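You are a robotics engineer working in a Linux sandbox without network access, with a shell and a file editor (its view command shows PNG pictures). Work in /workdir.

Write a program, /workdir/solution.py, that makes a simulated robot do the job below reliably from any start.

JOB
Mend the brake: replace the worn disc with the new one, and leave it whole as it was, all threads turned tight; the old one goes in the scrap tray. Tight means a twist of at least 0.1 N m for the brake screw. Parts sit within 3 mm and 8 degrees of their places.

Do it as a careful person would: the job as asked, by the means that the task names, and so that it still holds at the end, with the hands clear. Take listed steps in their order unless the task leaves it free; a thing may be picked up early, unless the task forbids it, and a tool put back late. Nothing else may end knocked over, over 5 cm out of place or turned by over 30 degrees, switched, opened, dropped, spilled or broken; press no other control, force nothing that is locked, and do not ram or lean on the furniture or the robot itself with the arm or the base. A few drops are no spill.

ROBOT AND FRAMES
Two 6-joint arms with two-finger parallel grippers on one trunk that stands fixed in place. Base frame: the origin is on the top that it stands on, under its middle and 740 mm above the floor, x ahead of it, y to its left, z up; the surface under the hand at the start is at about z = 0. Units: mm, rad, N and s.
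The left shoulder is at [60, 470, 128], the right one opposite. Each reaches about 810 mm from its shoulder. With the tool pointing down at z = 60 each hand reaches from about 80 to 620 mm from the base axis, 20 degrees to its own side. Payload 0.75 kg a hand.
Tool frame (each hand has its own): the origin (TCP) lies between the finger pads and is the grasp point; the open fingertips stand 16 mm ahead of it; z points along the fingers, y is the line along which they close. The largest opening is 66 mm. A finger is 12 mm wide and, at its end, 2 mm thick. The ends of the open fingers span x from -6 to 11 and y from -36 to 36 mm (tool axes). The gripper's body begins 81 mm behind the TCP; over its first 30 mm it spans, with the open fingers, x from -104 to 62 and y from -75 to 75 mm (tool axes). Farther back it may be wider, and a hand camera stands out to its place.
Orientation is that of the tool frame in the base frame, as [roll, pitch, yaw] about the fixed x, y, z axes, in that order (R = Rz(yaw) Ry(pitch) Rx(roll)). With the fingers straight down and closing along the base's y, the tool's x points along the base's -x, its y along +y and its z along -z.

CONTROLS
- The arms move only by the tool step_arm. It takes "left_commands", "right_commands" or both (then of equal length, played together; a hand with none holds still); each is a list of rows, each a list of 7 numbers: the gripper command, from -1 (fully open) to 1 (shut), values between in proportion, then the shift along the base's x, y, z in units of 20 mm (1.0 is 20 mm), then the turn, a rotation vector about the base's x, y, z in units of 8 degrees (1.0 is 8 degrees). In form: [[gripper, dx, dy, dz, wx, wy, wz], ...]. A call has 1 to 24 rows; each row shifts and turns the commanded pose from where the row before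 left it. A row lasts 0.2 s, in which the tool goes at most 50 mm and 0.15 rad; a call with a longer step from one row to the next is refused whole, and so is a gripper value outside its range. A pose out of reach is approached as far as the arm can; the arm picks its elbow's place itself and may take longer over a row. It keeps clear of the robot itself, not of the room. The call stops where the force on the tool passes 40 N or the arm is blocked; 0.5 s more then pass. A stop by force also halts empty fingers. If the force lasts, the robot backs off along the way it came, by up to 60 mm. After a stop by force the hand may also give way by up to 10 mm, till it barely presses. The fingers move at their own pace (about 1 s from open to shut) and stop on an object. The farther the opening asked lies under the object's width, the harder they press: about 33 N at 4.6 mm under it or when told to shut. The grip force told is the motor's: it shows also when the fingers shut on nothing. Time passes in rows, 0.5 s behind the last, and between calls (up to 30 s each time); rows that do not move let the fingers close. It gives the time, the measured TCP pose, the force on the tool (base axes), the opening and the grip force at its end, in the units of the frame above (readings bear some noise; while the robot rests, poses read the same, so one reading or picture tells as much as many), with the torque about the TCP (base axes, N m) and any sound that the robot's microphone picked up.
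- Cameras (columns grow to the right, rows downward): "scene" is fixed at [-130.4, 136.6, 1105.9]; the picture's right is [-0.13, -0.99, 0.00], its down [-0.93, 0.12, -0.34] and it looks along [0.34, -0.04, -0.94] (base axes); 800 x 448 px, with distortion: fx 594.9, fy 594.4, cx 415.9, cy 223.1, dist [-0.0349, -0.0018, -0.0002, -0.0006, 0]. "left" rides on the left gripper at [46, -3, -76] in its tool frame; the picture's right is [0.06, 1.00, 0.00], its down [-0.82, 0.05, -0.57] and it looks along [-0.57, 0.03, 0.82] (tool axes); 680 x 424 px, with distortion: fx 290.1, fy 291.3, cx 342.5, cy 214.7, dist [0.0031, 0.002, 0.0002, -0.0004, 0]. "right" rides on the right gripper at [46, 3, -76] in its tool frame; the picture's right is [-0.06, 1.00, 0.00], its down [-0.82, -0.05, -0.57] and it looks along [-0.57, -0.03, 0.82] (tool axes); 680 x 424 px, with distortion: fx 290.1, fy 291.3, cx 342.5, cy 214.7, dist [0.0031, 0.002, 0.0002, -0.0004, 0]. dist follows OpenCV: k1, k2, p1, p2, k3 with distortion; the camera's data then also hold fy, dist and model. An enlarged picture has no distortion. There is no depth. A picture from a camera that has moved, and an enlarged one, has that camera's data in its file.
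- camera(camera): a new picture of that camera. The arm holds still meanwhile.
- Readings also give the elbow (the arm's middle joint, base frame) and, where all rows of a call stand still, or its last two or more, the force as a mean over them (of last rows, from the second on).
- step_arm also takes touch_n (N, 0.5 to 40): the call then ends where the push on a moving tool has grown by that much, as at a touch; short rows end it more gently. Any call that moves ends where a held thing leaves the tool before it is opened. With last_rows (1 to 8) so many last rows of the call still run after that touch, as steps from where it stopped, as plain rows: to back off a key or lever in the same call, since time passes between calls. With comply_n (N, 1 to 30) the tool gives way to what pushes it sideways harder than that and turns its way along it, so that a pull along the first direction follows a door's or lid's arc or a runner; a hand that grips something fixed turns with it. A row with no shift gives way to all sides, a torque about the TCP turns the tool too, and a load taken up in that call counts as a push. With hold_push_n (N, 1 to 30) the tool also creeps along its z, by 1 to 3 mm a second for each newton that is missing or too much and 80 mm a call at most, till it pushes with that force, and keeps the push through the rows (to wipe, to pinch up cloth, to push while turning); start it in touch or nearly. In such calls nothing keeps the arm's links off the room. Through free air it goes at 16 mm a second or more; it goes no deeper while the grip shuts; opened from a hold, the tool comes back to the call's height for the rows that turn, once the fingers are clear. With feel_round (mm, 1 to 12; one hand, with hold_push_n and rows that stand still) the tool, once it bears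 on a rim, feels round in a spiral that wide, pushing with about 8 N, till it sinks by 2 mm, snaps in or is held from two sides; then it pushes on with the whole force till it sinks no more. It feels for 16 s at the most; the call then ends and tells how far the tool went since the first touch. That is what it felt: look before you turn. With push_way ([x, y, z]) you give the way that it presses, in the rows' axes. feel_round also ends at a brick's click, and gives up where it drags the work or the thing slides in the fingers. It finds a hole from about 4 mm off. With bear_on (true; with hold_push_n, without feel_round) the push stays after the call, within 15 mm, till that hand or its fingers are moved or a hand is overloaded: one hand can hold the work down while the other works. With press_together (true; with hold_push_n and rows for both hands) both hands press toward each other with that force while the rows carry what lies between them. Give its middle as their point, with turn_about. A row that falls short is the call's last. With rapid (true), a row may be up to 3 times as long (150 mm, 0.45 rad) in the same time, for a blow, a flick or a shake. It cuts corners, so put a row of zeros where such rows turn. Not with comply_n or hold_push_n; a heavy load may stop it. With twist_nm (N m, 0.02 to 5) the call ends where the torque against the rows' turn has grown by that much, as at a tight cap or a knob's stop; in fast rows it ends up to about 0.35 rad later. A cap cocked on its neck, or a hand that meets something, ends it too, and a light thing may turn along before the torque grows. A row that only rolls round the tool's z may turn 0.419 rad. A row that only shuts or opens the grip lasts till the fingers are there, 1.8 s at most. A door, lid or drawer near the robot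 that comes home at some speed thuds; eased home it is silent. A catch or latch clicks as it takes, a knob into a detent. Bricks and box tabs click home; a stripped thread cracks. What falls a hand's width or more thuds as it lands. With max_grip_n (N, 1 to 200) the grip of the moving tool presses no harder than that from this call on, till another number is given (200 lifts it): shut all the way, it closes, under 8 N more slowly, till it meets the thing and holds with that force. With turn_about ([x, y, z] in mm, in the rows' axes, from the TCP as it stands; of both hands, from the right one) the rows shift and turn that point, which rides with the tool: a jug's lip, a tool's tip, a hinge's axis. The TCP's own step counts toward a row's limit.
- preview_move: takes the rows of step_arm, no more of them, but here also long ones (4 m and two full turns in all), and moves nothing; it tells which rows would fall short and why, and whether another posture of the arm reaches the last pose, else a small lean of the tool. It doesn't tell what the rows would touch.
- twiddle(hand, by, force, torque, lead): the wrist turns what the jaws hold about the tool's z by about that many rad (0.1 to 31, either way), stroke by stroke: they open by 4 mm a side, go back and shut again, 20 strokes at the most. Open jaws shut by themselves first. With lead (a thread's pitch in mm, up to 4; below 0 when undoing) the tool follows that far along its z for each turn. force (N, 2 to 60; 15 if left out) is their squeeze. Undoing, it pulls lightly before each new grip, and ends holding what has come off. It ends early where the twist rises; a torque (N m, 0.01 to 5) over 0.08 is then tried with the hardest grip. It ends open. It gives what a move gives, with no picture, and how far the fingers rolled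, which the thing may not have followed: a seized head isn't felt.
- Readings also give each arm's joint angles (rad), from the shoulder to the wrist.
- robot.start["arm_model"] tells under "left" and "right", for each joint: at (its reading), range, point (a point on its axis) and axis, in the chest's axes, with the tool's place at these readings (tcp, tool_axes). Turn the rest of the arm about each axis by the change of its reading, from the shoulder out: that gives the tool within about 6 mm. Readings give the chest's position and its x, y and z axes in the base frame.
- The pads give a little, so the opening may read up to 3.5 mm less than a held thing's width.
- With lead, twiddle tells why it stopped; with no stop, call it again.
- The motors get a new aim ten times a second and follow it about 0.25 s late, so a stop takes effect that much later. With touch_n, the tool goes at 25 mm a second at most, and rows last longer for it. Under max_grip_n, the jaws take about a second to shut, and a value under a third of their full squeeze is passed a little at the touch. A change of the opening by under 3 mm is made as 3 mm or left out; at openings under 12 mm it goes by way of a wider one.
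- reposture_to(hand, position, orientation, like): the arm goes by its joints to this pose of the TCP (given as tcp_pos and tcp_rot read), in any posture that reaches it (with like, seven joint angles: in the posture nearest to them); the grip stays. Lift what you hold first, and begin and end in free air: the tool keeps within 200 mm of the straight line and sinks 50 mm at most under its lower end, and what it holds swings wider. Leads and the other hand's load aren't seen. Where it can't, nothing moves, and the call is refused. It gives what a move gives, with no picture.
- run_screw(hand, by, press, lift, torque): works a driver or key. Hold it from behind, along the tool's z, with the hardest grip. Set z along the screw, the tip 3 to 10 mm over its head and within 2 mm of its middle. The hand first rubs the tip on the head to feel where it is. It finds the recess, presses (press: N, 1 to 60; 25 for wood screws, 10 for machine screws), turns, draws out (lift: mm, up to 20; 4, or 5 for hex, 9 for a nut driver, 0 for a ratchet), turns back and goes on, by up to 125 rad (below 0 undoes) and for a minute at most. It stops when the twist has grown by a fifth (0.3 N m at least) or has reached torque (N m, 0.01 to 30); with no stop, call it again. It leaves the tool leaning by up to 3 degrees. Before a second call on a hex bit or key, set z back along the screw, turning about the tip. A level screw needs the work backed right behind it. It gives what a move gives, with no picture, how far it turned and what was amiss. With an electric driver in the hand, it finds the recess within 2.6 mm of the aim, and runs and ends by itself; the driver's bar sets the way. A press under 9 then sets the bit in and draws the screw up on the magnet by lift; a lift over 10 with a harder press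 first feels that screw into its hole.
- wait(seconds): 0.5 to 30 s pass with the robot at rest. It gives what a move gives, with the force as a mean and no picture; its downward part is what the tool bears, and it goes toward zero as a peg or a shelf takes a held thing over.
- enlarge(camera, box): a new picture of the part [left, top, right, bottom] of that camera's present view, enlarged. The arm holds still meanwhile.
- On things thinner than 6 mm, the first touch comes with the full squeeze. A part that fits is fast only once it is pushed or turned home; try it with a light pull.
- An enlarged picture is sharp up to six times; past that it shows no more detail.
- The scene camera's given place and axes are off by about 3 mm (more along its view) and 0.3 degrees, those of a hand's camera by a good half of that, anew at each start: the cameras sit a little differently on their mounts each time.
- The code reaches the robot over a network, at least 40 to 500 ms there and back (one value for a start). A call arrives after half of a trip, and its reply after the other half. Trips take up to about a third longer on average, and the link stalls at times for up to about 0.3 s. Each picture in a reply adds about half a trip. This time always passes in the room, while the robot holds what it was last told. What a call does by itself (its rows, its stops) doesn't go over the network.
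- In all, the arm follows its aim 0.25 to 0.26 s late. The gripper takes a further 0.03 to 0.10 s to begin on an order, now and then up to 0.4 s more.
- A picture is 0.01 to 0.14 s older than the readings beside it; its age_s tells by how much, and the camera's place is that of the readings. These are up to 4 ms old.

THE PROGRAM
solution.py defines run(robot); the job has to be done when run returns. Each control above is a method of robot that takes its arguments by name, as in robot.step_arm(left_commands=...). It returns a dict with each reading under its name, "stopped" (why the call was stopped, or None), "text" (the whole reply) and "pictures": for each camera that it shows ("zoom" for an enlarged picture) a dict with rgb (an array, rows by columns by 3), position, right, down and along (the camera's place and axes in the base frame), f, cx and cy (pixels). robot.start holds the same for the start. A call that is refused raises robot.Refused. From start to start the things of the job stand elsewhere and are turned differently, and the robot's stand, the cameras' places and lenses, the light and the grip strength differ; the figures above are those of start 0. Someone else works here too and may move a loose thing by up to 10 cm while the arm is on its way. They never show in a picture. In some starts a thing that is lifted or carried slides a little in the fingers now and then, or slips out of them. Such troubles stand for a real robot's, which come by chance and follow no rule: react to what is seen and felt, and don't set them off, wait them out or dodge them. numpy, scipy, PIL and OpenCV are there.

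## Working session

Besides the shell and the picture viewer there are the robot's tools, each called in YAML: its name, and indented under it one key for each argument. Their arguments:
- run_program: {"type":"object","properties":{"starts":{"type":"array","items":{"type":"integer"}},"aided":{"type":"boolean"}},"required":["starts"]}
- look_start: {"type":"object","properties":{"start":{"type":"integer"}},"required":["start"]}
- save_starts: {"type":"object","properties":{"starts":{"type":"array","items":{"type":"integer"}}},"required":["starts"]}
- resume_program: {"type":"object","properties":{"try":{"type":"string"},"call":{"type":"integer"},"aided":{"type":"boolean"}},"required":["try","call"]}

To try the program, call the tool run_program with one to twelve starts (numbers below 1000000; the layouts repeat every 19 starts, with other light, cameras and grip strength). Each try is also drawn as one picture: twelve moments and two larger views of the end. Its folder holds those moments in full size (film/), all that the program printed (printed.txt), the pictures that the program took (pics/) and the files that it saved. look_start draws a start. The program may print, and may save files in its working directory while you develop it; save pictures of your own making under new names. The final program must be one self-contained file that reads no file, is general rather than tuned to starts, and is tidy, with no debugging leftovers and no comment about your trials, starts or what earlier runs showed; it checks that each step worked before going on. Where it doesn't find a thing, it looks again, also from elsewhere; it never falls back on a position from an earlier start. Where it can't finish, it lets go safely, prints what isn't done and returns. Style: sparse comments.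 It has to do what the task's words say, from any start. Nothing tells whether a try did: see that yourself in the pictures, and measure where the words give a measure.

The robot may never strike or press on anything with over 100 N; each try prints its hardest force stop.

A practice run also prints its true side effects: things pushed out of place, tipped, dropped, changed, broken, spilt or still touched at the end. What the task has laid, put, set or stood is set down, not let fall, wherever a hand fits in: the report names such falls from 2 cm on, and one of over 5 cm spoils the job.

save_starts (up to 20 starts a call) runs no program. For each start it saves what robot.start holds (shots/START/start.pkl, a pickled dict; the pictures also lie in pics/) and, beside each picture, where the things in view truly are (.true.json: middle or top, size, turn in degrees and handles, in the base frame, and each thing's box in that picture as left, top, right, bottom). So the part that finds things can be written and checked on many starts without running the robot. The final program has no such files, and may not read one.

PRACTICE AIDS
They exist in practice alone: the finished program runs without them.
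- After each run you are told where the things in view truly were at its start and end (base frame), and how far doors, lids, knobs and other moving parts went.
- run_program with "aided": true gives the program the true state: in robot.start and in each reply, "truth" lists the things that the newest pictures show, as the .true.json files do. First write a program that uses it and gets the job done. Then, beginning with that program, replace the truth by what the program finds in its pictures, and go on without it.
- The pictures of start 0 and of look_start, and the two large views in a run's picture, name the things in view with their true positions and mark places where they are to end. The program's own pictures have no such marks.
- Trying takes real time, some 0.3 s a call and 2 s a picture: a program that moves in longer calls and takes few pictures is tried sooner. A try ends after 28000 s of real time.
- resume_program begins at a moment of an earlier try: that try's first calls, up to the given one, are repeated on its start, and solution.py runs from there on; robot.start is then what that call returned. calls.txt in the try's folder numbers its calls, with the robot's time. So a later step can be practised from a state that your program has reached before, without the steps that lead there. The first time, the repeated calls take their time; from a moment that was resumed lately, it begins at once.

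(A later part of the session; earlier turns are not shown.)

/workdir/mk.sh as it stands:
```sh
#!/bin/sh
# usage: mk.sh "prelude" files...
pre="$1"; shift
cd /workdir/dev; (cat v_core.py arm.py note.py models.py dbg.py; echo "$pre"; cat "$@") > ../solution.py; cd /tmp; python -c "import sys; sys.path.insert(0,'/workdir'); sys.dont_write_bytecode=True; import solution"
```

```bash
cd /workdir/dev; cat bench.py screws.py
```

```text
# ---------------------------------------------------------------- finding things

WORKSPACE = 460.0  # the things of the job lie within this distance of the trunk
LOOKOUTS = [(270, 230, 0), (270, 40, 0), (220, 330, 90), (140, 330, 150), (250, 150, -60)]  # x, outward, camera's azimuth
STEADY = (0.15, 0.15, 0.02, 0.03, 0.03, 0.08)  # what is left of the motor's spread after a short move


class Bench:
    """The arms, the cameras and what is known of the things on the table."""

    def __init__(self, robot):
        self.robot = robot
        self.arms = [Arm(robot, side) for side in ("left", "right")]
        self.scene = Camera(robot, "scene")
        self.motor = Thing("motor", WHOLE, (0, 0, 90), (90, 90), (8, 8, 8, 3, 3, 4), range(0, 180, 7), self.motor_guesses, 0.6)
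        self.driver = Thing("driver", DRIVER, (0, 0, 150), (15, 25), (8, 8, 8, 4, 4, 6), (0, -3, 3, -6, 6, -10, 10),
                            driver_guesses, 0.45, 12, 1.0)
        self.tray = Thing("tray", TRAY, (0, 0, 25), (25, 25), (8, 8, 6, 2, 2, 6), range(0, 180, 7),
                          by_colour("red", 18, 4000, 30000), 0.5)
        self.worn, self.new = (Part(name, DISC, -4, -2.5, 46, 8, 0.7, [(a, 0) for a in range(0, 360, 10)], range(-52, 37, 4), [0],
                                    range(0, 90, 10), by_colour(colour, 12, 450, 3000, 10))
                               for name, colour in (("worn disc", "dark"), ("new disc", "orange")))
        self.cover, self.housing = (
            Part(name, body, foot, *measures, [(a + b, (a / wide) ** 2) for a in range(-wide, wide + 1, 7) for b in (0, 180)],
                 range(0, 37, 4), [0, -4, 4], range(0, 180, 7), by_colour("green", 25, 900, 7000, -foot))
            for name, body, foot, *measures, wide in (("cover", COVER, 84, 85.5, 50, 8, 4.5, 28),
                                                      ("housing", HOUSING, 92, 102.5, 38, 5, 2.8, 42)))
        self.worn.seated = self.cover.seated = self.housing.seated = True
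        self.rack = None  # where the driver belongs, while it is away
        self.refuge = None  # where the part in the hand can be set down

    def motor_guesses(self, view):
        if self.cover.seated and self.housing.seated:
            return patches(view, "green", 103, 900, 7000)
        return [pose((x, y, 0)) @ self.motor.T for x in range(-90, 91, 30) for y in range(-90, 91, 30)]

    def spot(self, thing, camera, view):
        """Look closer at whatever may be the thing in a wide view."""
        last = np.array([150.0, 0, 0]) if thing.T is None else thing.middle
        taken = self.new.middle if thing is self.worn else 0
        guesses = sorted((T for T in thing.guesses(view) if thing.off(T, 0) < WORKSPACE and thing.off(T, taken) > 35),
                         key=lambda T: thing.off(T, last))
        for _ in range(6):
            if not guesses:
                break
            place = apply(guesses[0], thing.pivot)
            here = [T for T in guesses if thing.off(T, place) < 40]
            guesses = [T for T in guesses if thing.off(T, place) >= 40]
            close = camera.picture(np.vstack([apply(T, thing.corners) for T in here]), 1.3)
            T = thing.fit(close, [T for T in thing.guesses(close) if thing.off(T, place) < 40] or here, 16, turns=thing.turns)
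            if T is not None:
                if thing is not self.driver and thing.T is not None and T[:3, 0] @ thing.T[:3, 0] < 0:
                    T = rolled(T, np.pi)
                thing.T = thing.settled(T, close.T[:3, 3])
                return True
        return False

    def lookouts(self):
        yield self.scene
        for x, out, azimuth in LOOKOUTS:
            for arm in self.arms:
                side = np.sign(arm.rest[1, 3])
                T = hand_pose((x, side * out, 250), side * np.radians(azimuth))
                if not arm.load and arm.reach(T) is not None:
                    self.go(arm, T, 200)
                    yield arm

    def find(self, *things):
        """Search with the fixed camera first, then with the hands' cameras from several places."""
        for camera in self.lookouts():
            view = camera.picture()
            things = [thing for thing in things if not self.spot(thing, camera, view)]
            if not things:
                return
        raise Failed("not found: " + ", ".join(thing.name for thing in things))

    def other(self, arm):
        return self.arms[arm is self.arms[0]]

    def holder(self, thing):
        return next((arm for arm in self.arms if arm.load is thing), None)

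    def park(self, *arms):
        for arm in arms:
            if np.linalg.norm(arm.tip - tip_of(arm.rest)) > 40:
                arm.travel(arm.rest)

    def go(self, arm, T, level=135.0):
        """Travel with the other arm out of the way."""
        self.park(self.other(arm))
        arm.travel(T, level)

    def align(self, arm, view, reach, others=()):
        """Correct an arm's readings by how its camera sees the motor."""
        M = self.motor.T
        for reach, doubt, least in [(reach, 1, None), (45, 1, None)] if reach else [(0, STEADY, 0.75), (0, 0.35, None), (25, 1, None)]:
            T = self.motor.fit(view, [M], reach, others, (0, -4, 4, -8, 8) if reach else (0,), doubt, least)
            if T is not None:
                arm.correct(M @ inv(T) @ arm.true)
                view.T = arm.eye
                return view
        raise Failed("the motor is not where it was")

    def sight(self, arm, reach):
        marks = apply(self.motor.T, np.vstack([oblong(60, 50, 14), oblong(46, 31, 100)]))
        return self.align(arm, arm.picture(marks, 1.05 + reach / 60), reach)

    def overlook(self, arm, roll):
        self.go(arm, arm.stance(self.motor.middle + 22 * UP, np.array([-25, 0, 100]), np.clip(roll, -2.7, 2.7), 0.05))

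    def find_motor(self):
        """Find the motor; if it stands somewhere new, let both hands see it there."""
        before = self.motor.T
        self.find(self.motor)
        if before is not None and self.motor.off(before, self.motor.middle) < 8:
            self.motor.T = before
            return False
        self.motor.T = flat(*self.motor.middle[:2], 0, heading(self.motor.T))
        for arm in self.arms:
            for roll in (0.0, 1.2, -1.2) * (arm.load is None):
                self.overlook(arm, roll)
                with suppress(Failed):
                    self.sight(arm, 25)
                    break
        self.park(*self.arms)
        return True

    def survey(self):
        for arm in self.arms:
            arm.reposture(arm.reach(arm.rest))
        if all(self.find_motor() for _ in range(4)):
            raise Failed("the motor keeps moving")
        self.find(self.driver, self.new, self.tray)


# ---------------------------------------------------------------- the driver

ACROSS, ALONG = 119.0, 114.5  # where the two grips lie on the handle


def crosswise(depth, back=0.0, side=0.0):
    """A hand across the driver's waist, its fingertips depth past the axis, in the driver's frame."""
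    R = rot((0, -back, 0)) @ np.c_[UP, (0, 1, 0), (-1, 0, 0)]
    return flat(0, 0, 0, side) @ pose((-depth, 0, ACROSS) - R @ (PAD, 0, TIP), R)


def room_beside(side):
    """The opening and depth with which the lower finger of a leaning hand clears the board and its rails."""
    sin, cos = np.sin(abs(side)), np.cos(side)
    opening = 35 - 5 * sin
    outer = opening / 2 + 1.65
    board = (14.5 - outer * sin) / cos
    rail = 11 * cos - 20.5 * sin + (20.5 * cos + 11 * sin - outer) / 0.45
    return opening, min(10.0, board, rail)


def lengthwise(turn):
    """A hand that holds the driver from behind, its fingertips against the collar."""
    return flat(0, 0, 0, turn) @ pose((-PAD, 0, ALONG + TIP), np.diag([1.0, -1.0, -1.0]))


def from_behind(arm):
    return arm.hold[2, 2] < -0.7


def askew(arm):
    """Whether a driver held from behind has worked its way toward the pads' edge, or tilted."""
    return abs(apply(arm.hold, ALONG * UP)[0] - PAD) > 6 or lean(arm.hold) > 9


def swayed(D, widest):
    return [spun(D, (0, 0, 150), turn) for turn in np.radians(sorted(range(-widest, widest + 1, 3), key=abs))]


class Passing(Bench):
    """One hand picks the driver up across its waist; the other takes it over from behind, to turn it."""

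    def see_driver(self, arm, D, reach=0, slide=0, holder=None, views=None):
        """The driver's pose near D. Its bands look alike from behind, so fits start all along it."""
        views, pivot, fits = views or [arm.picture()], self.driver.pivot, []
        fingers = [Solid("finger", [apply(inv(holder.hold), f.points)], 0) for f in finger_bulk(holder.width)] if holder else []
        for reach, widest, rolls in ((reach, 9 * (reach > 15), [0]), (reach + 8, 9, [0, -22, 22, 45]), (reach + 20, 18, [0, 45])):
            near = locate(views[0], DRIVER + fingers, swayed(D, widest), self.driver.spread, (), reach, pivot)[0] if reach else D
            fits += [fit_pose(views, DRIVER, rolled(backed(near, z), roll), (3, 3, 4, 2, 2, 6), [(near, fingers)], (12, 6, 3, 2), pivot)
                     for z in np.arange(-slide, slide + 1, 3) for roll in np.radians(rolls)]
            T, share, count = best_fit(fits)
            if share > 0.8:
                break
        log("  driver %.2f %d" % (share, count), len(fits), apply(inv(arm.true) @ T, [(0, 0, 0), (0, 0, ALONG)]).ravel(), "roll %.0f" % np.degrees(heading(inv(D) @ T)), "w", arm.width, arm.reply["clock"])  # DEV
        if share < 0.55 or count < 20:
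            raise Failed("the driver is not where it should be")
        if holder:
            holder.hold = rolled(holder.hold, heading(inv(D) @ T))
        return T

    def check_hold(self, arm, slide=0, views=None):
        """See how the driver sits in the hand. From behind, the opening tells best how far it stands out."""
        views = views or [arm.picture()]
        D = self.see_driver(arm, arm.true @ arm.hold, 0, slide, None, views)
        if from_behind(arm):
            out = (inv(arm.true) @ D)[2, 3] - ALONG - TIP
            D = backed(D, np.clip(out, -0.5, 1 + 1.2 * max(0, arm.width - 22.4)) - out)
            D = fit_pose(views, DRIVER, D, (3, 3, 0.03, 2, 2, 1), (), (10, 5, 3, 2), self.driver.pivot)[0]
            log("    held", apply(inv(arm.true) @ D, [(0, 0, 0), (0, 0, ALONG)]).ravel(), "roll %.0f" % np.degrees(wrap(heading(inv(arm.true) @ D), np.pi / 2)))  # DEV
        arm.hold = inv(arm.true) @ D
        return D

    def grip_driver(self, arm, D, H, opening, holder=None):
        """Close a hand across the driver from 70 mm off, looking on the way."""
        up = D[:3, 0]
        D = holder.true @ holder.hold if holder else D
        for back, reach, within in ((30, 25, 2.0), (5, 8, 1.0), (0, None, 1.0)):
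            D = D if reach is None else self.see_driver(arm, D, reach, 0, holder)
            T = facing(D, up) @ H
            arm.opening = opening
            if back:
                arm.move(backed(T, back + 2), 20)
            arm.settle(backed(T, back), within, 1.5 * within, 2.5, 6 if back else 3)
        log("  gripping", *arm.miss(T), arm.force)  # DEV
        if np.linalg.norm(arm.miss(T)[0]) > 5 or not 19 < arm.grip(0) < 31:
            raise Failed("the driver was missed")
        arm.load, arm.hold = self.driver, inv(arm.true) @ D
        return facing(D, up)

    def pick_driver(self):
        D = facing(self.driver.T, UP)
        choices = [(abs(side) + 1.5 * back + 4 * (0.07 - spare) + np.linalg.norm(arm.rest[:3, 3] - D[:3, 3]) / 1000
                    - bool(self.rack and self.rack[0] is arm), arm, back, side)
                   for arm in self.arms for back in np.radians([0, 15, 30]) for side in np.radians(np.arange(-54, 55, 2))
                   for spare in (0.07, 0.02)
                   if all(arm.reach(backed(D @ crosswise(room_beside(side)[1], back, side), by), spare) is not None for by in (0, 70))]
        if not choices:
            raise Failed("the driver is out of reach")
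        _, arm, back, side = min(choices, key=lambda c: c[0])
        opening, depth = room_beside(side)
        H = crosswise(depth, back, side)
        log("pick", arm.side, np.degrees([back, side]), opening, depth)  # DEV
        arm.opening, arm.focus = OPEN, FINGERTIPS
        self.go(arm, backed(D @ H, 70))
        D = self.grip_driver(arm, D, H, opening)
        self.rack = self.rack or (arm, D, back, side, arm.offset)
        arm.move(raised(arm.true, 40), 15)
        self.check_hold(arm)
        return arm

    def meeting(self, giver):
        """Where the driver is passed, with its x toward one arm and its handle toward the other; and that other's grip."""
        side = np.sign(giver.rest[1, 3])
        x, z = unit(np.array([[0, side, 1.0], [0, -side, 1.0]]))
        P = pose(np.array([235, 0, 260]) - 140 * z, np.c_[x, np.cross(z, x), z])
        return P, max((lengthwise(turn) for turn in (np.pi / 2, -np.pi / 2)), key=lambda K: (P @ K)[0, 0])

    def pass_on(self, giver):
        taker = self.other(giver)
        P, K = self.meeting(giver)
        self.go(giver, P @ inv(facing(giver.hold, -UP)))
        D, toward, views = self.check_hold(giver), -giver.true[:3, 2], []
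        taker.opening, taker.focus = 50, FINGERTIPS
        taker.travel(facing(D, toward) @ K @ pose((22, 0, -130)), 250)
        for back, reach, within in ((85, 25, 2.0), (30, 8, 1.2), (3, 0, 1.0), (0, 0, 0.7), (-1, 0, 0.7), (-2, 0, 0.7)):
            views = [taker.picture()] + views[:1] * (back < 30)
            D = self.see_driver(taker, D, reach, 9, giver, views)
            T = backed(facing(D, toward) @ K, back)
            if back > 0:
                taker.move(backed(T, 3), 20)
            taker.settle(T, within, 1.5 * within, 1.5 * within, 6)
            taker.opening = 42
            if back <= 0 and np.linalg.norm(taker.miss(T)[0]) < 3:
                log("  taking", *taker.miss(T), "roll %.0f" % np.degrees(wrap(heading(inv(taker.true) @ D), np.pi / 2)))  # DEV
                if 19 < taker.grip(0) < 26.5 - back:
                    break
                taker.grip(42)
        else:
            raise Failed("the driver was not taken over")
        taker.load, taker.hold, giver.load = self.driver, inv(taker.true) @ D, None
        giver.grip(48)
        giver.move(backed(giver.true, 55), 20)
        giver.travel(giver.rest, 200)
        self.check_hold(taker, 6)
        return taker

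    def pass_back(self, holder):
        arm = self.other(holder)
        _, _, back, side, _ = self.rack
        (P, K), H = self.meeting(arm), crosswise(room_beside(side)[1], back)
        holder.focus = FINGERTIPS
        self.go(holder, P @ K)
        D = facing(self.check_hold(holder), (holder.true @ inv(K))[:3, 0])
        arm.opening, arm.focus = 48, FINGERTIPS
        arm.travel(backed(D @ H, 70), 220)
        self.grip_driver(arm, D, H, 38, holder)
        holder.load = None
        holder.grip(44)
        holder.move(backed(holder.true, 115), 25)
        holder.travel(holder.rest, 250)
        self.check_hold(arm)
        return arm

    def fetch_driver(self):
        """Gives the arm that holds the driver ready for turning."""
        arm = self.holder(self.driver) or self.pick_driver()
        if from_behind(arm) and askew(arm):
            arm = self.pass_back(arm)
        return arm if from_behind(arm) else self.pass_on(arm)

    def return_driver(self):
        if not self.rack:
            return
        arm = self.holder(self.driver) or self.pick_driver()
        arm = self.pass_back(arm) if from_behind(arm) else arm
        picker, D, back, side, offset = self.rack
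        opening, depth = room_beside(side)
        T = D @ inv(facing(arm.hold, inv(crosswise(depth, back, side))[:3, 0]))
        arm.offset = offset if arm is picker else arm.offset
        self.go(arm, raised(T, 25))
        arm.settle(raised(T, 12), 1.5, 3, 1.5, 6)
        arm.follow([raised(T, z) for z in (8, 4, 0, -3)])
        log("  laid", *arm.miss(T), arm.force)  # DEV
        arm.load, self.driver.T = None, D
        arm.grip(opening)
        arm.move(backed(arm.true, 45), 15)
        self.driver.T = self.see_driver(arm, D, 10)
        if self.driver.off(D, self.driver.middle) > 25:
            raise Failed("the driver did not stay in its place")
        self.rack = None
        self.park(arm)


# ---------------------------------------------------------------- the screws

ROLL = 2.9  # the wrist's travel either way in a stroke
PRESS = 15.0
TIGHT = 0.14  # N m, with a margin over what the job asks
GAIN = 0.7  # how far a stroke moves a screw


class Screwing(Passing):
    def head(self, end, rise=0.0):
        return apply(self.motor.T, (end * PITCH, 0, HEAD_TOP + np.clip(rise, 0, THREAD)))

    def watch_tip(self, arm, reach, slide=0):
        """See the driver in the hand and the motor behind it."""
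        marks = np.vstack([apply(self.motor.T, oblong(55, 45, 76)), apply(arm.true @ arm.hold, (0, 0, 30))])
        close = arm.picture(marks, 1.1 + reach / 60)
        D = self.check_hold(arm, slide, [close, arm.picture()] if slide else [close])
        arm.focus = arm.hold[:3, 3]
        self.align(arm, close, reach, [(D, DRIVER)])

    def tip_from(self, arm, point):
        return apply(arm.true, arm.focus) - point

    def set_on(self, head, way):
        arm = self.fetch_driver()
        arm.focus = arm.hold[:3, 3]
        self.go(arm, arm.stance(head + 26 * UP, arm.focus, -way * ROLL), 122)
        self.watch_tip(arm, 25, 3)
        arm.move(arm.stance(head + 10 * UP, arm.focus, -way * ROLL))
        return arm

    def stroke(self, arm, head, way, gently=False):
        """Lower the bit by the shoulder alone, bring the wrist's axis over it, press, turn, draw out and turn back.

        Tells whether the bit stayed on the screw, and whether the screw held against the turn."""
        height = np.clip(self.tip_from(arm, head)[2], 5.5, 8)
        arm.settle(arm.stance(head + height * UP, arm.focus, arm.spin * arm.q[5]), 0.9, 2.5, 2.0, 6)
        log("hover tip", self.tip_from(arm, head), "lean %.1f" % lean(arm.true), arm.reply["clock"], arm.bias * 1000)  # DEV
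        J, free, height = arm.leverage[:3], arm.q + arm.bias, self.tip_from(arm, head)[2]
        lift, push = np.eye(6)[1] / J[2, 1], J.T @ arm.true[:3, 2] / STIFFNESS
        shift = np.r_[np.linalg.solve(J[:, :3], arm.true[:3, :2] @ arm.focus[:2]), 0, 0, 0]
        touch = free - np.sign(lift) * FRICTION_BAND - (height + 2.5) * lift + 3 * push
        arm.play([arm.command(q) for q in ((free + touch) / 2, touch, touch)])
        log("   touch", self.tip_from(arm, head), arm.force)  # DEV
        x, y, z = self.tip_from(arm, head)
        on, held, last = np.hypot(x, y) < 3 and -6.5 < z < 4.5, False, way * arm.spin * ROLL
        if on:
            firm = touch + np.where(lift, PRESS - np.clip(arm.force[2], 2, 20), PRESS - 5) * push
            firm += shift + FRICTION_BAND * np.clip(shift / 0.004, -1, 1) * (lift == 0)
            rolls = (np.linspace(arm.q[5], -0.1 * last, 22) if gently else
                     np.interp(np.arange(1, 18), (0, 7, 17), (arm.q[5], -0.37 * last, last)))
            arm.play([arm.command(q) for q in [firm] * 2 + [np.r_[firm[:5], r] for r in rolls]], **{"twist_nm": TIGHT} if way > 0 else {})
            on = self.tip_from(arm, head)[2] > z - 5
            held = on and "torque" in (arm.stopped or "")
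            log("TURNED tip", self.tip_from(arm, head), "F", arm.force, "tw %.2f" % arm.twist, "q6 %.2f" % arm.q[5], "w", arm.width, on, held, arm.reply["clock"])  # DEV
        clear = max(2.5, self.tip_from(arm, head)[2] + 5)
        up = np.r_[free[:5], arm.q[5] - 0.06 * np.sign(last)] + np.sign(lift) * FRICTION_BAND + (clear + 2 - height) * lift
        for _ in range(4):
            arm.play([arm.command(up)] * 2)
            if self.tip_from(arm, head)[2] > clear:
                break
            up += 3 * lift
        arm.play([arm.command(np.r_[up[:5], r]) for r in np.linspace(up[5], -last, 2 + int(abs(up[5] + last) / 0.41))[1:]])
        return on, held

    def turn(self, end, rise, way, count):
        """Give a screw so many good strokes; True as soon as it holds against two in a row."""
        arm, held, made = self.set_on(self.head(end, rise), way), False, 0
        for _ in range(count + 5):
            head = self.head(end, rise - way * GAIN * made)
            self.watch_tip(arm, 0)
            log("      truth", true_screw(head))  # DEV
            if askew(arm):
                arm = self.set_on(head, way)
                self.watch_tip(arm, 0)
            on, again = self.stroke(arm, head, way, held)
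            if held and again:
                return True
            held, made = again or held and not on, made + (on and not held and not again)
            if made >= count and not held:
                return False
        raise Failed("the bit does not stay on a screw")

    def rise(self, end):
        """How far a screw's head stands over its seat, seen from aside."""
        arm, M = self.holder(self.driver), self.motor.T
        away = unit((arm.points[0] - self.head(end)) * (1, 1, 0))
        arm.travel(arm.stance(self.head(end) + 28 * UP + 125 * away, arm.focus, np.sign(arm.spin * arm.q[5]) * np.pi / 2, 0.05), 122)
        view = self.align(arm, arm.picture(apply(M, oblong(50, 36, 90)), 1.45), 21, [(arm.true @ arm.hold, DRIVER)])
        T, share, count = best_fit(fit_pose([view], HEAD, M @ flat(end * PITCH, 0, z), (0.2, 0.2, 2, 0.3, 0.3, 0.1), [(M, COVER[:3])],
                                            (6, 3, 2), (0, 0, HEAD_TOP)) for z in np.arange(0, 4.6, 0.75))
        log("RISE", apply(inv(M) @ T, (0, 0, 103)) - (end * PITCH, 0, 103), "%.2f" % share, count, true_screw(self.head(end)), arm.reply["clock"])  # DEV
        return T[2, 3]

    def undo(self, end, rise):
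        for _ in range(6):
            self.turn(end, rise, -1, int(np.clip((THREAD + 0.9 - rise) / GAIN, 1, 5) + 0.5))
            if rise > 2.6:
                return
            rise = self.rise(end)
        raise Failed("a screw does not come undone")

    def tighten(self, end, rise):
        for _ in range(5):
            held = self.turn(end, rise, 1, int(rise / GAIN) + 3)
            rise = self.rise(end)
            if held and rise < 1.0:
                return
            if held:
                self.turn(end, rise, -1, 3)
        raise Failed("a screw does not get tight")
```

```bash
cd /workdir/dev; cat parts.py job.py x27.py mock.py
```

```text
# ---------------------------------------------------------------- the parts

PLAY = 12.0  # how much wider than a part the fingers open
SHAFT_TOP = 104.0


class Fitting(Screwing):
    def seats(self, part):
        M = self.motor.T
        return [M @ flat(0, 0, 80, k * np.pi / 2) for k in range(4)] if part.body is DISC else [M]

    def seat(self, part, seated):
        part.seated = seated
        disc = LINING if self.worn.seated or self.new.seated else HUB
        self.motor.body = FRAME + disc + (STUDS if not self.cover.seated else COVER if self.housing.seated else PLATE + STUDS)

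    def where(self, part):
        return self.seats(part)[0] if part.seated else part.T

    def blocks(self, moving):
        M, S, D = self.motor.T, self.tray.T, self.driver.T
        found = [block(M, 0, 900, 900), block(np.eye(4), 75, r=52), block(np.eye(4), 600, r=32),
                 block(M, 14, 60, 50), block(M, 76, 46, 31), block(M, 112, r=5),
                 *(block(M, 92, r=5.5, x=x) for x in (PITCH, -PITCH)),
                 *(block(S, 30, 2, 55, x=x) for x in (63, -63)), *(block(S, 30, 65, 2, y=y) for y in (53, -53)),
                 block(facing(D, UP) @ pose((0, 0, 102), np.c_[UP, (0, -1, 0), (1, 0, 0)]), 15 if self.holder(self.driver) else 40, 88, r=16)]
        for part in (self.cover, self.worn, self.new):
            if part is not moving and (part, moving) != (self.cover, self.housing):
                T = self.where(part)
                found.append(block(T, apply(T, part.corners)[:, 2].max(), 19 * (part is self.cover), r=part.span / 2))
        return found

    def strain(self, arm, T, part, blocks):
        """How hard it is for a hand to stand at T and over it: for its reach, and for the room around it."""
        spare = next((s for s in (0.06, 0.04, 0.02) if all(arm.reach(raised(T, z), s) is not None for z in (0, 40))), None)
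        if spare is None:
            return np.inf
        fingers = gaps(apply(raised(T, 6), finger_points(part.span + PLAY, (0, 5, 10, 16, 24, 34, 46))), blocks).min()
        body = apply(T, BODY_POINTS)
        room = min(2.5 * fingers, gaps(body, blocks).min(), body[:, 2].min() - 9)
        return np.inf if room < 4 else (0.06 - spare) * 25 + max(0, 14 - room) / 7 + max(0, body[:, 0].max() - 290) / 40

    def plan(self, part, goals):
        """The easiest way to bring a part to one of the goals: its cost, the arm, the grip and the goal."""
        blocks, start, best = self.blocks(part), self.where(part), (np.inf, None, None, None)
        for awkward, H in part.grips:
            for arm in self.arms:
                cost = awkward + self.strain(arm, start @ H, part, blocks) if awkward < best[0] and not arm.load else np.inf
                for G in goals:
                    if cost < best[0]:
                        best = min(best, (cost + self.strain(arm, G @ H, part, blocks), arm, H, G), key=lambda way: way[0])
        log("plan", part.name, "%.2f" % best[0], *((best[1].side, "lean %.0f" % lean(best[2]), "cam", (start @ best[2])[:3, 0], apply(best[3], part.pivot)) if best[1] else ()))  # DEV
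        return best

    def clearings(self, arm, part):
        """Poses for a part on bare ground within an arm's easy reach, the best places first."""
        side, blocks, start = np.sign(arm.rest[1, 3]), self.blocks(part)[1:], self.where(part)
        arm.opening = OPEN
        self.go(arm, hand_pose((260, side * 210, 340), 0), 200)
        view = arm.picture()
        X = np.stack(np.meshgrid(np.arange(60, 340, 2.0), side * np.arange(-40, 440, 2.0), 4.0, indexing="ij"), -1)[:, :, 0]
        uv = view.pixels(X.reshape(-1, 3))
        tone = view.sample(view.tone, uv.reshape(*X.shape[:2], 2))
        edge = np.hypot(*(cv2.Sobel(tone, cv2.CV_32F, k, 1 - k) / 8 for k in (0, 1))).max(2)
        bare = (edge < 4) & view.inside(uv).reshape(edge.shape) & (gaps(X, blocks) > 5)
        room = 2 * cv2.distanceTransform(np.pad(bare, 1).astype(np.uint8), cv2.DIST_L2, 5)[1:-1, 1:-1]
        cv2.imwrite("edge%d.png" % len(LOG), np.hstack([tone[..., ::-1], np.dstack([edge * 25] * 3), np.dstack([room * 4] * 3)]).clip(0, 255).astype(np.uint8))  # DEV
        spare, out = room - part.span / 2 - 8, X[..., 0] + 0.24 * side * X[..., 1] - 215
        cost = np.abs(out) / 40 - np.minimum(spare, 20) / 8 + np.linalg.norm(X - apply(start, part.pivot), axis=2) / 300
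        cost[spare <= 0] = np.inf
        while np.isfinite(cost.min()):
            at = X[np.unravel_index(cost.argmin(), cost.shape)]
            cost[np.linalg.norm(X - at, axis=2) < 30] = np.inf
            poses = [flat(*at[:2], 4 - part.foot, heading(start) + a) for a in np.radians(sorted(range(-180, 180, 15), key=abs))]
            ends = [(apply(T, [(x, 0, 0) for x in part.corners[:2, 0]]) - X[0, 0]) / (2, 2 * side, 1) for T in poses]
            yield [T for T, at in zip(poses, ends) if view.sample(room, at[:, 1::-1]).min() > 8]

    def see_part(self, arm, part, reach):
        """Bring a hand and a part into one frame: by the motor if the part sits on it."""
        if part.seated:
            return self.sight(arm, reach)
        view = arm.picture(apply(part.T, part.corners), 1.45 + reach / 25)
        T = part.fit(view, [part.T], reach + 5, turns=(0, -10, 10) if reach > 15 else (0,), doubt=1.0 if reach > 15 else 0.4)
        if T is None:
            raise Failed(f"the {part.name} is not where it was")
        part.T = T

    def see_load(self, arm, view=None):
        part, guess = arm.load, arm.true @ arm.hold
        view = view or arm.picture(apply(guess, part.corners), 1.3)
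        T = part.fit(view, [guess], 0, doubt=0.4, least=0.8)
        if T is None:
            hinge = pose(part.pivot)
            swings = [guess @ hinge @ pose(R=rot(a * inv(arm.hold)[:3, 1])) @ inv(hinge) for a in (0, -0.2, 0.2)]
            T = part.fit(view, swings, 8, turns=(0, -10, 10))
        if T is None:
            raise Failed(f"the {part.name} is not seen in the hand")
        arm.hold = inv(arm.true) @ T
        arm.focus = apply(arm.hold, part.foot * UP)
        return T

    def take(self, part, goals):
        """Pick a part up so that it can be brought to one of the goals. Gives the arm and that goal."""
        for _ in range(3):
            cost, arm, H, G = self.plan(part, goals)
            if arm is None:
                raise Failed(f"the {part.name} is out of reach")
            before = self.where(part)
            arm.opening, arm.focus = OPEN, apply(inv(H), part.pivot)
            self.go(arm, backed(before @ H, 60))
            self.see_part(arm, part, 25)
            start = self.where(part)
            if lean(inv(before) @ start) < 5 and self.strain(arm, start @ H, part, self.blocks(part)) < cost + 1:
                break
        arm.opening = part.span + PLAY
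        arm.move(raised(start @ H, 20), 20)
        self.see_part(arm, part, 0)
        start = self.where(part)
        T = start @ H
        arm.settle(raised(T, 18), 1.2, 3.0, 1.5, 4)
        arm.follow([raised(T, z) for z in (14, 10, 6)])
        arm.settle(arm.above(T, 4), 1.0, 2.0, 2.0, 5)
        arm.sink(-arm.miss(T)[0][2])
        log("take", part.name, *arm.miss(T), arm.force, arm.reply["clock"])  # DEV
        if np.linalg.norm(arm.miss(T)[0]) > 4.5 or abs(arm.grip(0) - part.span) > 5:
            raise Failed(f"the {part.name} was missed")
        log("   gripped", arm.width, *arm.miss(T), arm.force)  # DEV
        T = arm.true
        arm.follow([raised(T, z) for z in (3, 6, 9, 12)])
        log("   lifted", *arm.miss(T), arm.force)  # DEV
        if part.seated and arm.miss(T)[0][2] > -7 and arm.force[2] < -11:
            arm.move(T)
            raise Stuck(f"the {part.name} does not come off")
        arm.load, arm.hold = part, inv(T) @ start
        self.refuge = start if G[2, 3] + part.foot > 50 else G
        arm.follow([raised(T, z) for z in (15, 19, 24, 32, 40)])
        self.seat(part, False)
        part.T = self.see_load(arm)
        return arm, G

    def let_go(self, arm):
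        part, arm.load = arm.load, None
        part.T, T = arm.true @ arm.hold, arm.true
        arm.grip(part.span + PLAY)
        arm.follow([raised(T, z) for z in (5, 12, 22, 40)])

    def set_down(self, arm, G):
        """Lower the load till the ground bears it."""
        part, T = arm.load, G @ inv(arm.hold)
        self.go(arm, raised(T, 22))
        arm.follow([raised(T, z) for z in (17, 13)])
        for _ in range(9):
            height = -arm.miss(T)[0][2]
            arm.follow([raised(T, height - z) for z in (2.5, 5)])
            log("   down", arm.miss(T)[0], arm.force)  # DEV
            if height + arm.miss(T)[0][2] < 1.5 and arm.force[2] > 5 or arm.force[2] > 14:
                self.let_go(arm)
                return self.see_part(arm, part, 5)
        raise Failed(f"the {part.name} was not set down")

    def put_aside(self, part):
        arm = self.plan(part, [self.where(part)])[1]
        for goals in islice(self.clearings(arm, part), 6) if arm else ():
            if self.plan(part, goals)[1]:
                return self.set_down(*self.take(part, goals))
        raise Failed(f"the {part.name} can't be put aside")

    def scrap(self, part):
        arm, G = self.take(part, [self.tray.T @ flat(0, 0, 8, a) for a in np.radians(range(0, 360, 20))])
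        self.go(arm, raised(G @ inv(arm.hold), 110))
        view, before = arm.picture(), self.tray.T
        T = self.tray.fit(view, [before], 30, [(self.see_load(arm, view), part.body)], (0, -8, 8))
        if T is None:
            self.park(arm)
            self.find(self.tray)
        else:
            self.tray.T = self.tray.settled(T, view.T[:3, 3])
        self.refuge = pose((self.tray.T - before)[:3, 3] * (1, 1, 0)) @ G
        self.set_down(arm, self.refuge)

    def scrapped(self, part):
        x, y, z = apply(inv(self.tray.T), part.middle)
        return not part.seated and abs(x) < 48 and abs(y) < 38 and z < 20

    def watch_load(self, arm, reach):
        """See the part in the hand and the motor behind it."""
        part = arm.load
        marks = np.vstack([apply(self.motor.T, oblong(55, 45, 60)), apply(arm.true @ arm.hold, part.corners)])
        view = arm.picture(marks, 1.05 + reach / 80)
        self.align(arm, view, reach, [(self.see_load(arm, view), part.body)])

    def thread(self, arm, G, entry, tight):
        """Lower the load past a height at which it may catch. A tight fit is pushed harder, and rolled to and fro."""
        def over(z):
            return raised(G @ inv(arm.hold), z)

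        def through():
            return arm.miss(over(entry - 3.2))[0][2] > 0

        for _ in range(4):
            hold = arm.hold
            for across in (0.7, 0.4):
                self.watch_load(arm, 0)
                arm.settle(arm.above(over(entry), 3), across, 1.2, 2 * across, 8)
            log("hover", *arm.miss(over(0)), arm.reply["clock"], arm.bias * 1000)  # DEV
            arm.lower(over(entry - 3.5), 6.0 if tight else 3.8)
            for turn in np.radians([3, 3, -3, -3, -3, -3, 3, 3]):
                if tight and not through():
                    arm.play([rolled(arm.aim, turn)] * 2)
                    log("   rolled", *arm.miss(over(0)), arm.force)  # DEV
            self.watch_load(arm, 0)
            log("   sunk", *arm.miss(over(0)), arm.force)  # DEV
            if through():
                return
            if lean(inv(hold) @ arm.hold) > 6:
                break
            arm.sink(-6)
        raise Failed(f"the {arm.load.name} does not go on")

    def misfit(self, arm, part, G):
        """How far the rim of a part lies from where it should on the motor."""
        self.overlook(arm, arm.spin * arm.q[5])
        view = arm.picture(apply(self.motor.T, np.vstack([oblong(60, 50, 14), oblong(46, 31, 100)])), 1.25)
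        self.align(arm, view, 10, [(G, part.body)])
        for _ in range(2):
            T = part.fit(view, [G], 0, turns=(0, -4, 4), doubt=0.3)
            if T is None:
                return np.inf
            self.align(arm, view, 0, [(T, part.body)])
        log("   left", apply(inv(G) @ T, part.pivot) - part.pivot, np.degrees(rotvec(inv(G) @ T)), [(t["name"][:5], t["centre"], t["yaw"], t["tilt"]) for t in TRUTH[0].get("truth", []) if t["name"] in ("joint motor", "new disc", "pressure plate", "green magnet housing", "brake screw") and "centre" in t])  # DEV
        rim = part.pivot + np.outer((1, -1), (min(PITCH, part.corners[1, 0]), 0, 0))
        return np.linalg.norm((apply(T, rim) - apply(G, rim)) * (1, 1, 0.5), axis=1).max()

    def mount(self, part):
        """Put a part on the motor. Gives its misfit."""
        if self.plan(part, self.seats(part))[0] > 3.5 and not part.seated:
            self.put_aside(part)
        arm, G = self.take(part, self.seats(part))
        tall, T = SHAFT_TOP - G[2, 3] - part.foot, G @ inv(arm.hold)
        beside = [pose(T[:3, :2] @ (30, y) * (1, 1, 0) + (x, 0, tall + 30)) @ T for y in (-65, 65, -40, 40, 0) for x in (0, 20, 40, 60)]
        self.go(arm, next((P for P in beside if arm.reach(P, 0.03) is not None and np.hypot(*P[:2, 3]) > 130), raised(T, tall + 30)))
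        self.watch_load(arm, 25)
        arm.move(raised(G @ inv(arm.hold), tall + 24), 25)
        arm.settle(raised(G @ inv(arm.hold), tall + 12), 1.5, 3, 2, 3)
        self.thread(arm, G, tall, False)
        if tall - 5 > part.snug + 8:
            arm.follow([raised(G @ inv(arm.hold), z) for z in np.linspace(tall - 8, part.snug + 6, 3)])
        self.thread(arm, G, part.snug, True)
        arm.lower(raised(G @ inv(arm.hold), -1.0), 4.0)
        d, a = arm.miss(G @ inv(arm.hold))
        log("   seated", d, a, arm.force)  # DEV
        if abs(d[2]) > 2.5:
            raise Failed(f"the {part.name} does not reach its seat")
        self.let_go(arm)
        misfit = self.misfit(arm, part, G)
        if misfit > 4.5:
            raise Failed(f"the {part.name} did not stay on its seat")
        self.seat(part, True)
        return misfit


# ---------------------------------------------------------------- the job


class Job(Fitting):
    def __init__(self, robot):
        super().__init__(robot)
        self.begun, self.finished = set(), set()  # of the screws: (end, way)
        self.steps = [("finding the things", self.survey, []),
                      ("undoing the screws", self.loosen, [self.driver]),
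                      ("laying the driver down", self.clear_hands, [self.driver, self.new]),
                      ("taking the cover off", self.open, [self.cover]),
                      ("putting the worn disc in the scrap tray", self.discard, [self.worn, self.tray]),
                      ("fitting the new disc", lambda: self.mount(self.new), [self.new]),
                      ("putting the cover back", self.close, [self.cover, self.housing]),
                      ("tightening the screws", self.fasten, [self.driver]),
                      ("putting the driver back", self.return_driver, [self.driver])]

    def loosen(self):
        for end in (1, -1):
            if (end, -1) not in self.finished:
                self.fetch_driver()
                rise = self.rise(end) if (end, -1) in self.begun else 0.0
                self.begun.add((end, -1))
                self.undo(end, rise)
                self.finished.add((end, -1))

    def clear_hands(self):
        """A new disc that lies awkwardly is moved first, while the driver is not in the way."""
        if self.holder(self.driver) and 1.5 < self.plan(self.new, [self.new.T])[0] < np.inf:
            self.put_aside(self.new)
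        self.return_driver()

    def open(self):
        if self.cover.seated:
            self.put_aside(self.cover)

    def discard(self):
        if self.worn.seated or not self.scrapped(self.worn):
            self.scrap(self.worn)
        if not self.scrapped(self.worn):
            raise Failed("the worn disc is not in the tray")

    def close(self):
        """The housing lies loose on the plate, and is set right by itself if its screws are off the posts."""
        misfit = np.inf if self.cover.seated else self.mount(self.cover)
        for _ in range(2):
            if misfit > 1.0:
                misfit = self.mount(self.housing)

    def fasten(self):
        """The first screw is only started, so that the cover can still shift for the second."""
        self.fetch_driver()
        if not self.begun & {(1, 1)}:
            self.begun.add((1, 1))
            self.turn(1, THREAD, 1, 3)
        for end in (-1, 1):
            if (end, 1) not in self.finished:
                rise = self.rise(end) if (end, 1) in self.begun else THREAD
                self.begun.add((end, 1))
                self.tighten(end, rise)
                self.finished.add((end, 1))

    def withdraw(self):
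        """Get the hands out of whatever they were at, set a held part down and park."""
        for arm in sorted(self.arms, key=lambda arm: arm.load is not None):
            with suppress(Failed, self.robot.Refused):
                if isinstance(arm.load, Part):
                    self.set_down(arm, self.refuge)
                elif not arm.load and np.linalg.norm(arm.tip - tip_of(arm.rest)) > 40:
                    arm.grip(min(OPEN, max(arm.opening, arm.width + 10)))
                    arm.move(next((T for T in (backed(arm.true, by) for by in (115, 50, 20)) if arm.reach(T) is not None), arm.true), 20)
            with suppress(Failed, self.robot.Refused):
                self.park(arm)

    def look_again(self, things):
        with suppress(Failed, self.robot.Refused):
            self.find_motor()
            self.find(*(thing for thing in things if not thing.seated and not self.holder(thing)))

    def work(self):
        """Go through the steps; gives those that are left undone."""
        at, failures = FIRST[0], [0] * len(self.steps)
        while at < len(self.steps):
            name, step, things = self.steps[at]
            try:
                step()
                at += 1
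                save("step%d" % at, self)  # DEV
            except (Failed, self.robot.Refused) as trouble:
                print(f"{name}: {trouble}")
                log("TROUBLE", name, trouble, max(a.reply["clock"] for a in self.arms)); traceback.print_exc(file=LOGF)  # DEV
                if STOP[0]: raise  # DEV
                failures[at] += 1
                if failures[at] > 3:
                    break
                if isinstance(trouble, Stuck) and self.cover.seated:
                    at, self.finished = 1, set()
                self.withdraw()
                if things:
                    self.look_again(things)
        return [name for name, _, _ in self.steps[at:]]

    def give_up(self):
        self.withdraw()
        with suppress(Failed, self.robot.Refused):
            self.return_driver()
        for arm in self.arms:
            with suppress(Failed, self.robot.Refused):
                if arm.load:
                    self.abandon(arm)
        self.withdraw()

    def abandon(self, arm):
        """Lower whatever is still held till it touches, and open."""
        T = leaning(np.array([230, 0.6 * arm.rest[1, 3], 0]), np.pi, np.radians(40 * (arm.hold[2, 3] > 60)), 0)
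        T = raised(T, 30 - apply(T @ arm.hold, arm.load.corners)[:, 2].min())
        self.go(arm, T)
        for z in range(5, 50, 5):
            if arm.force[2] < 10:
                arm.follow([raised(T, -z)])
        arm.load = None
        arm.grip(OPEN)


def run(robot):
    robot = Spy(robot)  # DEV
    job = Job(robot)
    left = job.work()
    if left:
        job.give_up()
    print("Not done: " + "; ".join(left) if left else "The brake is mended.")


def run(robot):
    job = load(robot, "053_start9/scrapped2", 316)
    job.seat(job.worn, False); job.seat(job.cover, False)
    for arm in job.arms:
        arm.reposture(arm.q + DROOP)
    FIRST[0] = 5; STOP[0] = True
    print(job.work())
"""Kinematic smoke test of solution.py: python mock.py [fault rate] layouts..."""
import sys, pickle, time, os, traceback; os.chdir('/tmp'); sys.path.insert(0,'/workdir'); sys.dont_write_bytecode=True
import numpy as np
import solution as S
from solution import *
L=pickle.load(open('/workdir/dev/layouts.pkl','rb'))
class Refused(Exception): pass
class Mock:
    Refused=Refused
    def __init__(self,k,rate,seed):
        self.start=pickle.load(open(f'/workdir/shots/{k}/start.pkl','rb')); self._n=0; self.t=0; self.rng=np.random.default_rng(seed); self.rate=rate
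        self.kin={s:Arm(self,s) for s in ('left','right')}
        self.st={s:dict(aim=a.read,q=a.q.copy(),c=a.q.copy(),w=66.0,F=np.zeros(3)) for s,a in self.kin.items()}
        self.rise={1:0.0,-1:0.0}; self.job=None; self.notes=[]
    def fault(self,k=1): return self.rng.random()<self.rate*k
    def reply(self,stopped=None,text=''):
        self._n+=1; o=dict(clock=round(self.t,1),stopped=stopped,text=text,pictures={})
        for s,a in self.kin.items():
            st=self.st[s]; T=a.forward(st['q'])
            o.update({s+'_tcp_pos':T[:3,3],s+'_tcp_rot':Rotation.from_matrix(T[:3,:3]).as_euler('xyz'),s+'_joint angles':np.insert(st['q'],2,0),s+'_grip_width':st['w'],s+'_ft_force':st['F'],s+'_torque':np.zeros(3),s+'_grasp_force':0})
        return o
    def pic(self,camera):
        p=dict(self.start['pictures'][camera]); p['rgb']=np.full_like(p['rgb'],128); self.t+=.25; o=self.reply(); o['pictures']={camera:p,'zoom':p}; return o
    def camera(self,camera): return self.pic(camera)
    def enlarge(self,camera,box):
        assert box[2]>box[0] and box[3]>box[1] and min(box)>=0,box
        return self.pic(camera)
    def reposture_to(self,hand,position,orientation,like):
        st=self.st[hand]; st['c']=np.delete(like,2); st['q']=st['c']-DROOP; st['aim']=self.kin[hand].forward(st['c']); self.t+=3; return self.reply()
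    def step_arm(self,twist_nm=None,**kw):
        (key,rows),=kw.items(); s=key.split('_')[0]; a,st=self.kin[s],self.st[s]; job=self.job; arm=job.arms[s=='right']
        assert 1<=len(rows)<=24; text=''; stopped=None; roll0=st['q'][5]
        for r in rows:
            r=np.array(r); v=np.radians(r[4:]*8); A=st['aim']; assert np.isfinite(r).all() and abs(r[0])<=1
            pure=np.linalg.norm(r[1:4])*20<1 and np.linalg.norm(np.cross(v,A[:3,2]))<0.01
            assert np.linalg.norm(r[1:4])*20<=50 and np.linalg.norm(v)<=(0.419 if pure else 0.15),r
            st['aim']=pose(A[:3,3]+r[1:4]*20,rot(v)@A[:3,:3]); c=a.solve(st['aim'],st['c']); lim=a.limits+(-.008,.008)
            if np.any(c<lim[:,0]) or np.any(c>lim[:,1]) or np.abs(a.forward(c)-st['aim']).max()>.1:
                text='out of reach'; self.notes.append(('reach',s,self.t,np.round(c,2))); c=np.clip(c,*lim.T)
            st['c']=c; free=c-DROOP-(arm.bias-arm.droop)+self.rng.normal(0,.0015,6)
            st['q']=np.clip(st['q'],free-FRICTION_BAND,free+FRICTION_BAND); self.t+=.2
        T,J=a.forward(st['q'],True); st['F']=np.zeros(3); M=job.motor.T; pen=0
        if isinstance(arm.load,Part):
            P=T@arm.hold; low=apply(P,arm.load.foot*UP); near=np.linalg.norm(low[:2]-M[:2,3])<20
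            pen=(apply(job.seats(arm.load)[0],arm.load.foot*UP)[2] if near else 4)-low[2]
        elif arm.load and from_behind(arm):
            tip=(T@arm.hold)[:3,3]
            for e in (1,-1):
                h=job.head(e,self.rise[e])
                if np.linalg.norm(tip[:2]-h[:2])<9 and tip[2]<h[2]-3:
                    pen=h[2]-3-tip[2]; turn=(st['q'][5]-roll0)*a.spin
                    if abs(turn)>1:
                        self.rise[e]=np.clip(self.rise[e]-turn/6.28*.78,0,4)
                        if self.rise[e]==0 and twist_nm: stopped='the torque grew'
        if pen>0: st['q'][1]+=pen/J[2,1]; st['F'][2]=2*pen
        opening=(1-rows[-1][0])*33
        if opening>0: st['w']=opening
        elif not arm.load and (st['w']>30 and st.get('open',1)):
            st['w']=22.4; tip=tip_of(T)
            if not any(f.name in('grip_driver','pass_on') for f in traceback.extract_stack()):
                st['w']=[f for f,_ in traceback.walk_stack(None) if f.f_code.co_name=='take'][0].f_locals['part'].span
            if self.fault(8): st['w']=0
        elif arm.load and self.fault(.15): st['w']=0
        st['open']=opening>0
        if self.fault(.1): stopped='force'
        if stopped: st['aim']=a.forward(st['q'])
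        self.t+=.75; return self.reply(stopped,text)
def one(k,rate,seed):
    S.fit_pose=lambda views,body,T,*a,**kw:(T,0.9,100)
    r=Mock(k,rate,seed)
    S.fit_pose=lambda views,body,T,*a,**kw:(T,0.9 if not r.fault() else .3,100)
    S.locate=lambda view,body,guesses,*a,**kw:(guesses[0],0.9 if not r.fault(2) else .3,100)
    g=lambda n,z=0: flat(*L[k][n]['centre'][:2],z,np.radians(L[k][n]['yaw']))
    D=(g('cross screwdriver',24) if 'cross screwdriver' in L[k] else flat(224,246,24,-1.48))@pose((102,0,0),np.c_[UP,(0,1,0),(-1,0,0)])
    true=dict(motor=g('joint motor'),tray=g('scrap tray'),driver=D); true['new disc']=g('new disc',L[k]['new disc']['centre'][2])
    def spot(self,thing,camera,view):
        if r.fault(10): return False
        T=true[thing.name] if thing.T is None else thing.T
        thing.T=thing.settled(T,apply(T,thing.pivot)+1000*UP); return True
    S.Bench.spot=spot
    def rise(self,end):
        RISE(self,end); return r.rise[end]
    S.Screwing.rise=rise
    def misfit(self,arm,part,G):
        MISFIT(self,arm,part,G); return 2.0 if part is self.cover else 0.3
    S.Fitting.misfit=misfit
    init=S.Job.__init__
    def spy(self,robot): r.job=self; init(self,robot)
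    S.Job.__init__=spy; t=time.time()
    try: S.run(r)
    except Exception: traceback.print_exc(limit=-5,file=sys.stdout)
    S.Job.__init__=init
    print('== layout',k,'sim %.0f s, %d calls, cpu %.0f s'%(r.t,r._n,time.time()-t),r.rise,r.notes[:3],flush=True)
RISE,MISFIT=S.Screwing.rise,S.Fitting.misfit
S.save=lambda *a:None
if os.environ.get('V'): S.log=print
rate=float(sys.argv[1])
for k in sys.argv[2:]: one(int(k)%19,rate,int(k))
```

```bash
cd /workdir; sed -i "s/def reply(self,stopped=None,text='')/def reply(self,stopped=None,text='clock')/; s/text=''; stopped=None; roll0/text='clock'; stopped=None; roll0/" dev/mock.py; ./mk.sh "" bench.py screws.py parts.py job.py; (python dev/mock.py 0 0 1 2 3 4 5 6 7 8 9 > /tmp/m1.txt 2>&1 &  python dev/mock.py 0 10 11 12 13 14 15 16 17 18 > /tmp/m2.txt 2>&1; wait); cat /tmp/m1.txt /tmp/m2.txt | cut -c1-220 | head -120
```

```text
   !! 814.6 the torque grew []
   !! 828.3 the torque grew []
   !! 877.0 the torque grew []
   !! 888.8 the torque grew []
The brake is mended.
== layout 0 sim 950 s, 574 calls, cpu 7 s {1: np.float64(0.0), -1: np.float64(0.0)} []
   !! 802.1 the torque grew []
   !! 814.9 the torque grew []
   !! 864.2 the torque grew []
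   !! 877.0 the torque grew []
The brake is mended.
== layout 1 sim 938 s, 574 calls, cpu 7 s {1: np.float64(0.0), -1: np.float64(0.0)} []
putting the worn disc in the scrap tray: the worn disc is out of reach
putting the worn disc in the scrap tray: the worn disc is out of reach
putting the worn disc in the scrap tray: the worn disc is out of reach
putting the worn disc in the scrap tray: the worn disc is out of reach
Not done: putting the worn disc in the scrap tray; fitting the new disc; putting the cover back; tightening the screws; putting the driver back
== layout 2 sim 402 s, 228 calls, cpu 9 s {1: np.float64(4.0), -1: np.float64(4.0)} []
   !! 797.7 the torque grew []
   !! 809.5 the torque grew []
   !! 860.5 the torque grew []
   !! 885.6 the torque grew []
The brake is mended.
== layout 3 sim 945 s, 570 calls, cpu 12 s {1: np.float64(0.0), -1: np.float64(0.0)} []
   !! 811.6 the torque grew []
   !! 823.4 the torque grew []
   !! 871.9 the torque grew []
   !! 884.7 the torque grew []
The brake is mended.
== layout 4 sim 946 s, 574 calls, cpu 9 s {1: np.float64(0.0), -1: np.float64(0.0)} []
   !! 830.1 the torque grew []
   !! 841.9 the torque grew []
   !! 889.3 the torque grew []
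   !! 901.1 the torque grew []
The brake is mended.
== layout 5 sim 960 s, 574 calls, cpu 7 s {1: np.float64(0.0), -1: np.float64(0.0)} []
putting the worn disc in the scrap tray: the worn disc is out of reach
putting the worn disc in the scrap tray: the worn disc is out of reach
putting the worn disc in the scrap tray: the worn disc is out of reach
putting the worn disc in the scrap tray: the worn disc is out of reach
Not done: putting the worn disc in the scrap tray; fitting the new disc; putting the cover back; tightening the screws; putting the driver back
== layout 6 sim 379 s, 215 calls, cpu 12 s {1: np.float64(4.0), -1: np.float64(4.0)} []
   !! 778.6 the torque grew []
   !! 790.5 the torque grew []
   !! 842.2 the torque grew []
   !! 855.0 the torque grew []
The brake is mended.
== layout 7 sim 915 s, 546 calls, cpu 8 s {1: np.float64(0.0), -1: np.float64(0.0)} []
   !! 826.2 the torque grew []
   !! 838.1 the torque grew []
   !! 887.7 the torque grew []
   !! 900.5 the torque grew []
The brake is mended.
== layout 8 sim 960 s, 566 calls, cpu 8 s {1: np.float64(0.0), -1: np.float64(0.0)} []
   !! 751.2 the torque grew []
   !! 774.4 the torque grew []
   !! 823.5 the torque grew []
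   !! 835.4 the torque grew []
The brake is mended.
== layout 9 sim 896 s, 541 calls, cpu 6 s {1: np.float64(0.0), -1: np.float64(0.0)} []
putting the cover back: a place is out of reach
putting the cover back: a place is out of reach
putting the cover back: a place is out of reach
putting the cover back: a place is out of reach
Not done: putting the cover back; tightening the screws; putting the driver back
== layout 10 sim 502 s, 296 calls, cpu 6 s {1: np.float64(4.0), -1: np.float64(4.0)} []
   !! 764.6 the torque grew []
   !! 777.4 the torque grew []
   !! 825.8 the torque grew []
   !! 902.2 the torque grew []
The brake is mended.
== layout 11 sim 964 s, 571 calls, cpu 6 s {1: np.float64(0.0), -1: np.float64(0.0)} []
putting the worn disc in the scrap tray: the worn disc is out of reach
putting the worn disc in the scrap tray: the worn disc is out of reach
putting the worn disc in the scrap tray: the worn disc is out of reach
putting the worn disc in the scrap tray: the worn disc is out of reach
Not done: putting the worn disc in the scrap tray; fitting the new disc; putting the cover back; tightening the screws; putting the driver back
== layout 12 sim 390 s, 224 calls, cpu 11 s {1: np.float64(4.0), -1: np.float64(4.0)} []
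   !! 741.9 the torque grew []
   !! 754.7 the torque grew []
   !! 801.9 the torque grew []
   !! 814.7 the torque grew []
The brake is mended.
== layout 13 sim 876 s, 535 calls, cpu 7 s {1: np.float64(0.0), -1: np.float64(0.0)} []
   !! 820.6 the torque grew []
   !! 832.4 the torque grew []
   !! 880.7 the torque grew []
   !! 892.6 the torque grew []
The brake is mended.
== layout 14 sim 953 s, 582 calls, cpu 8 s {1: np.float64(0.0), -1: np.float64(0.0)} []
   !! 740.0 the torque grew []
   !! 752.8 the torque grew []
   !! 802.1 the torque grew []
   !! 815.8 the torque grew []
The brake is mended.
== layout 15 sim 882 s, 531 calls, cpu 7 s {1: np.float64(0.0), -1: np.float64(0.0)} []
   !! 799.6 the torque grew []
   !! 832.4 the torque grew []
   !! 878.6 the torque grew []
   !! 913.2 the torque grew []
The brake is mended.
== layout 16 sim 972 s, 587 calls, cpu 7 s {1: np.float64(0.0), -1: np.float64(0.0)} []
taking the cover off: the cover was not set down
   !! 833.3 the torque grew []
   !! 845.2 the torque grew []
   !! 893.8 the torque grew []
   !! 907.6 the torque grew []
The brake is mended.
== layout 17 sim 967 s, 589 calls, cpu 9 s {1: np.float64(0.0), -1: np.float64(0.0)} []
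   !! 816.3 the torque grew []
   !! 851.9 the torque grew []
   !! 901.4 the torque grew []
   !! 914.2 the torque grew []
The brake is mended.
== layout 18 sim 974 s, 591 calls, cpu 13 s {1: np.float64(0.0), -1: np.float64(0.0)} []
```

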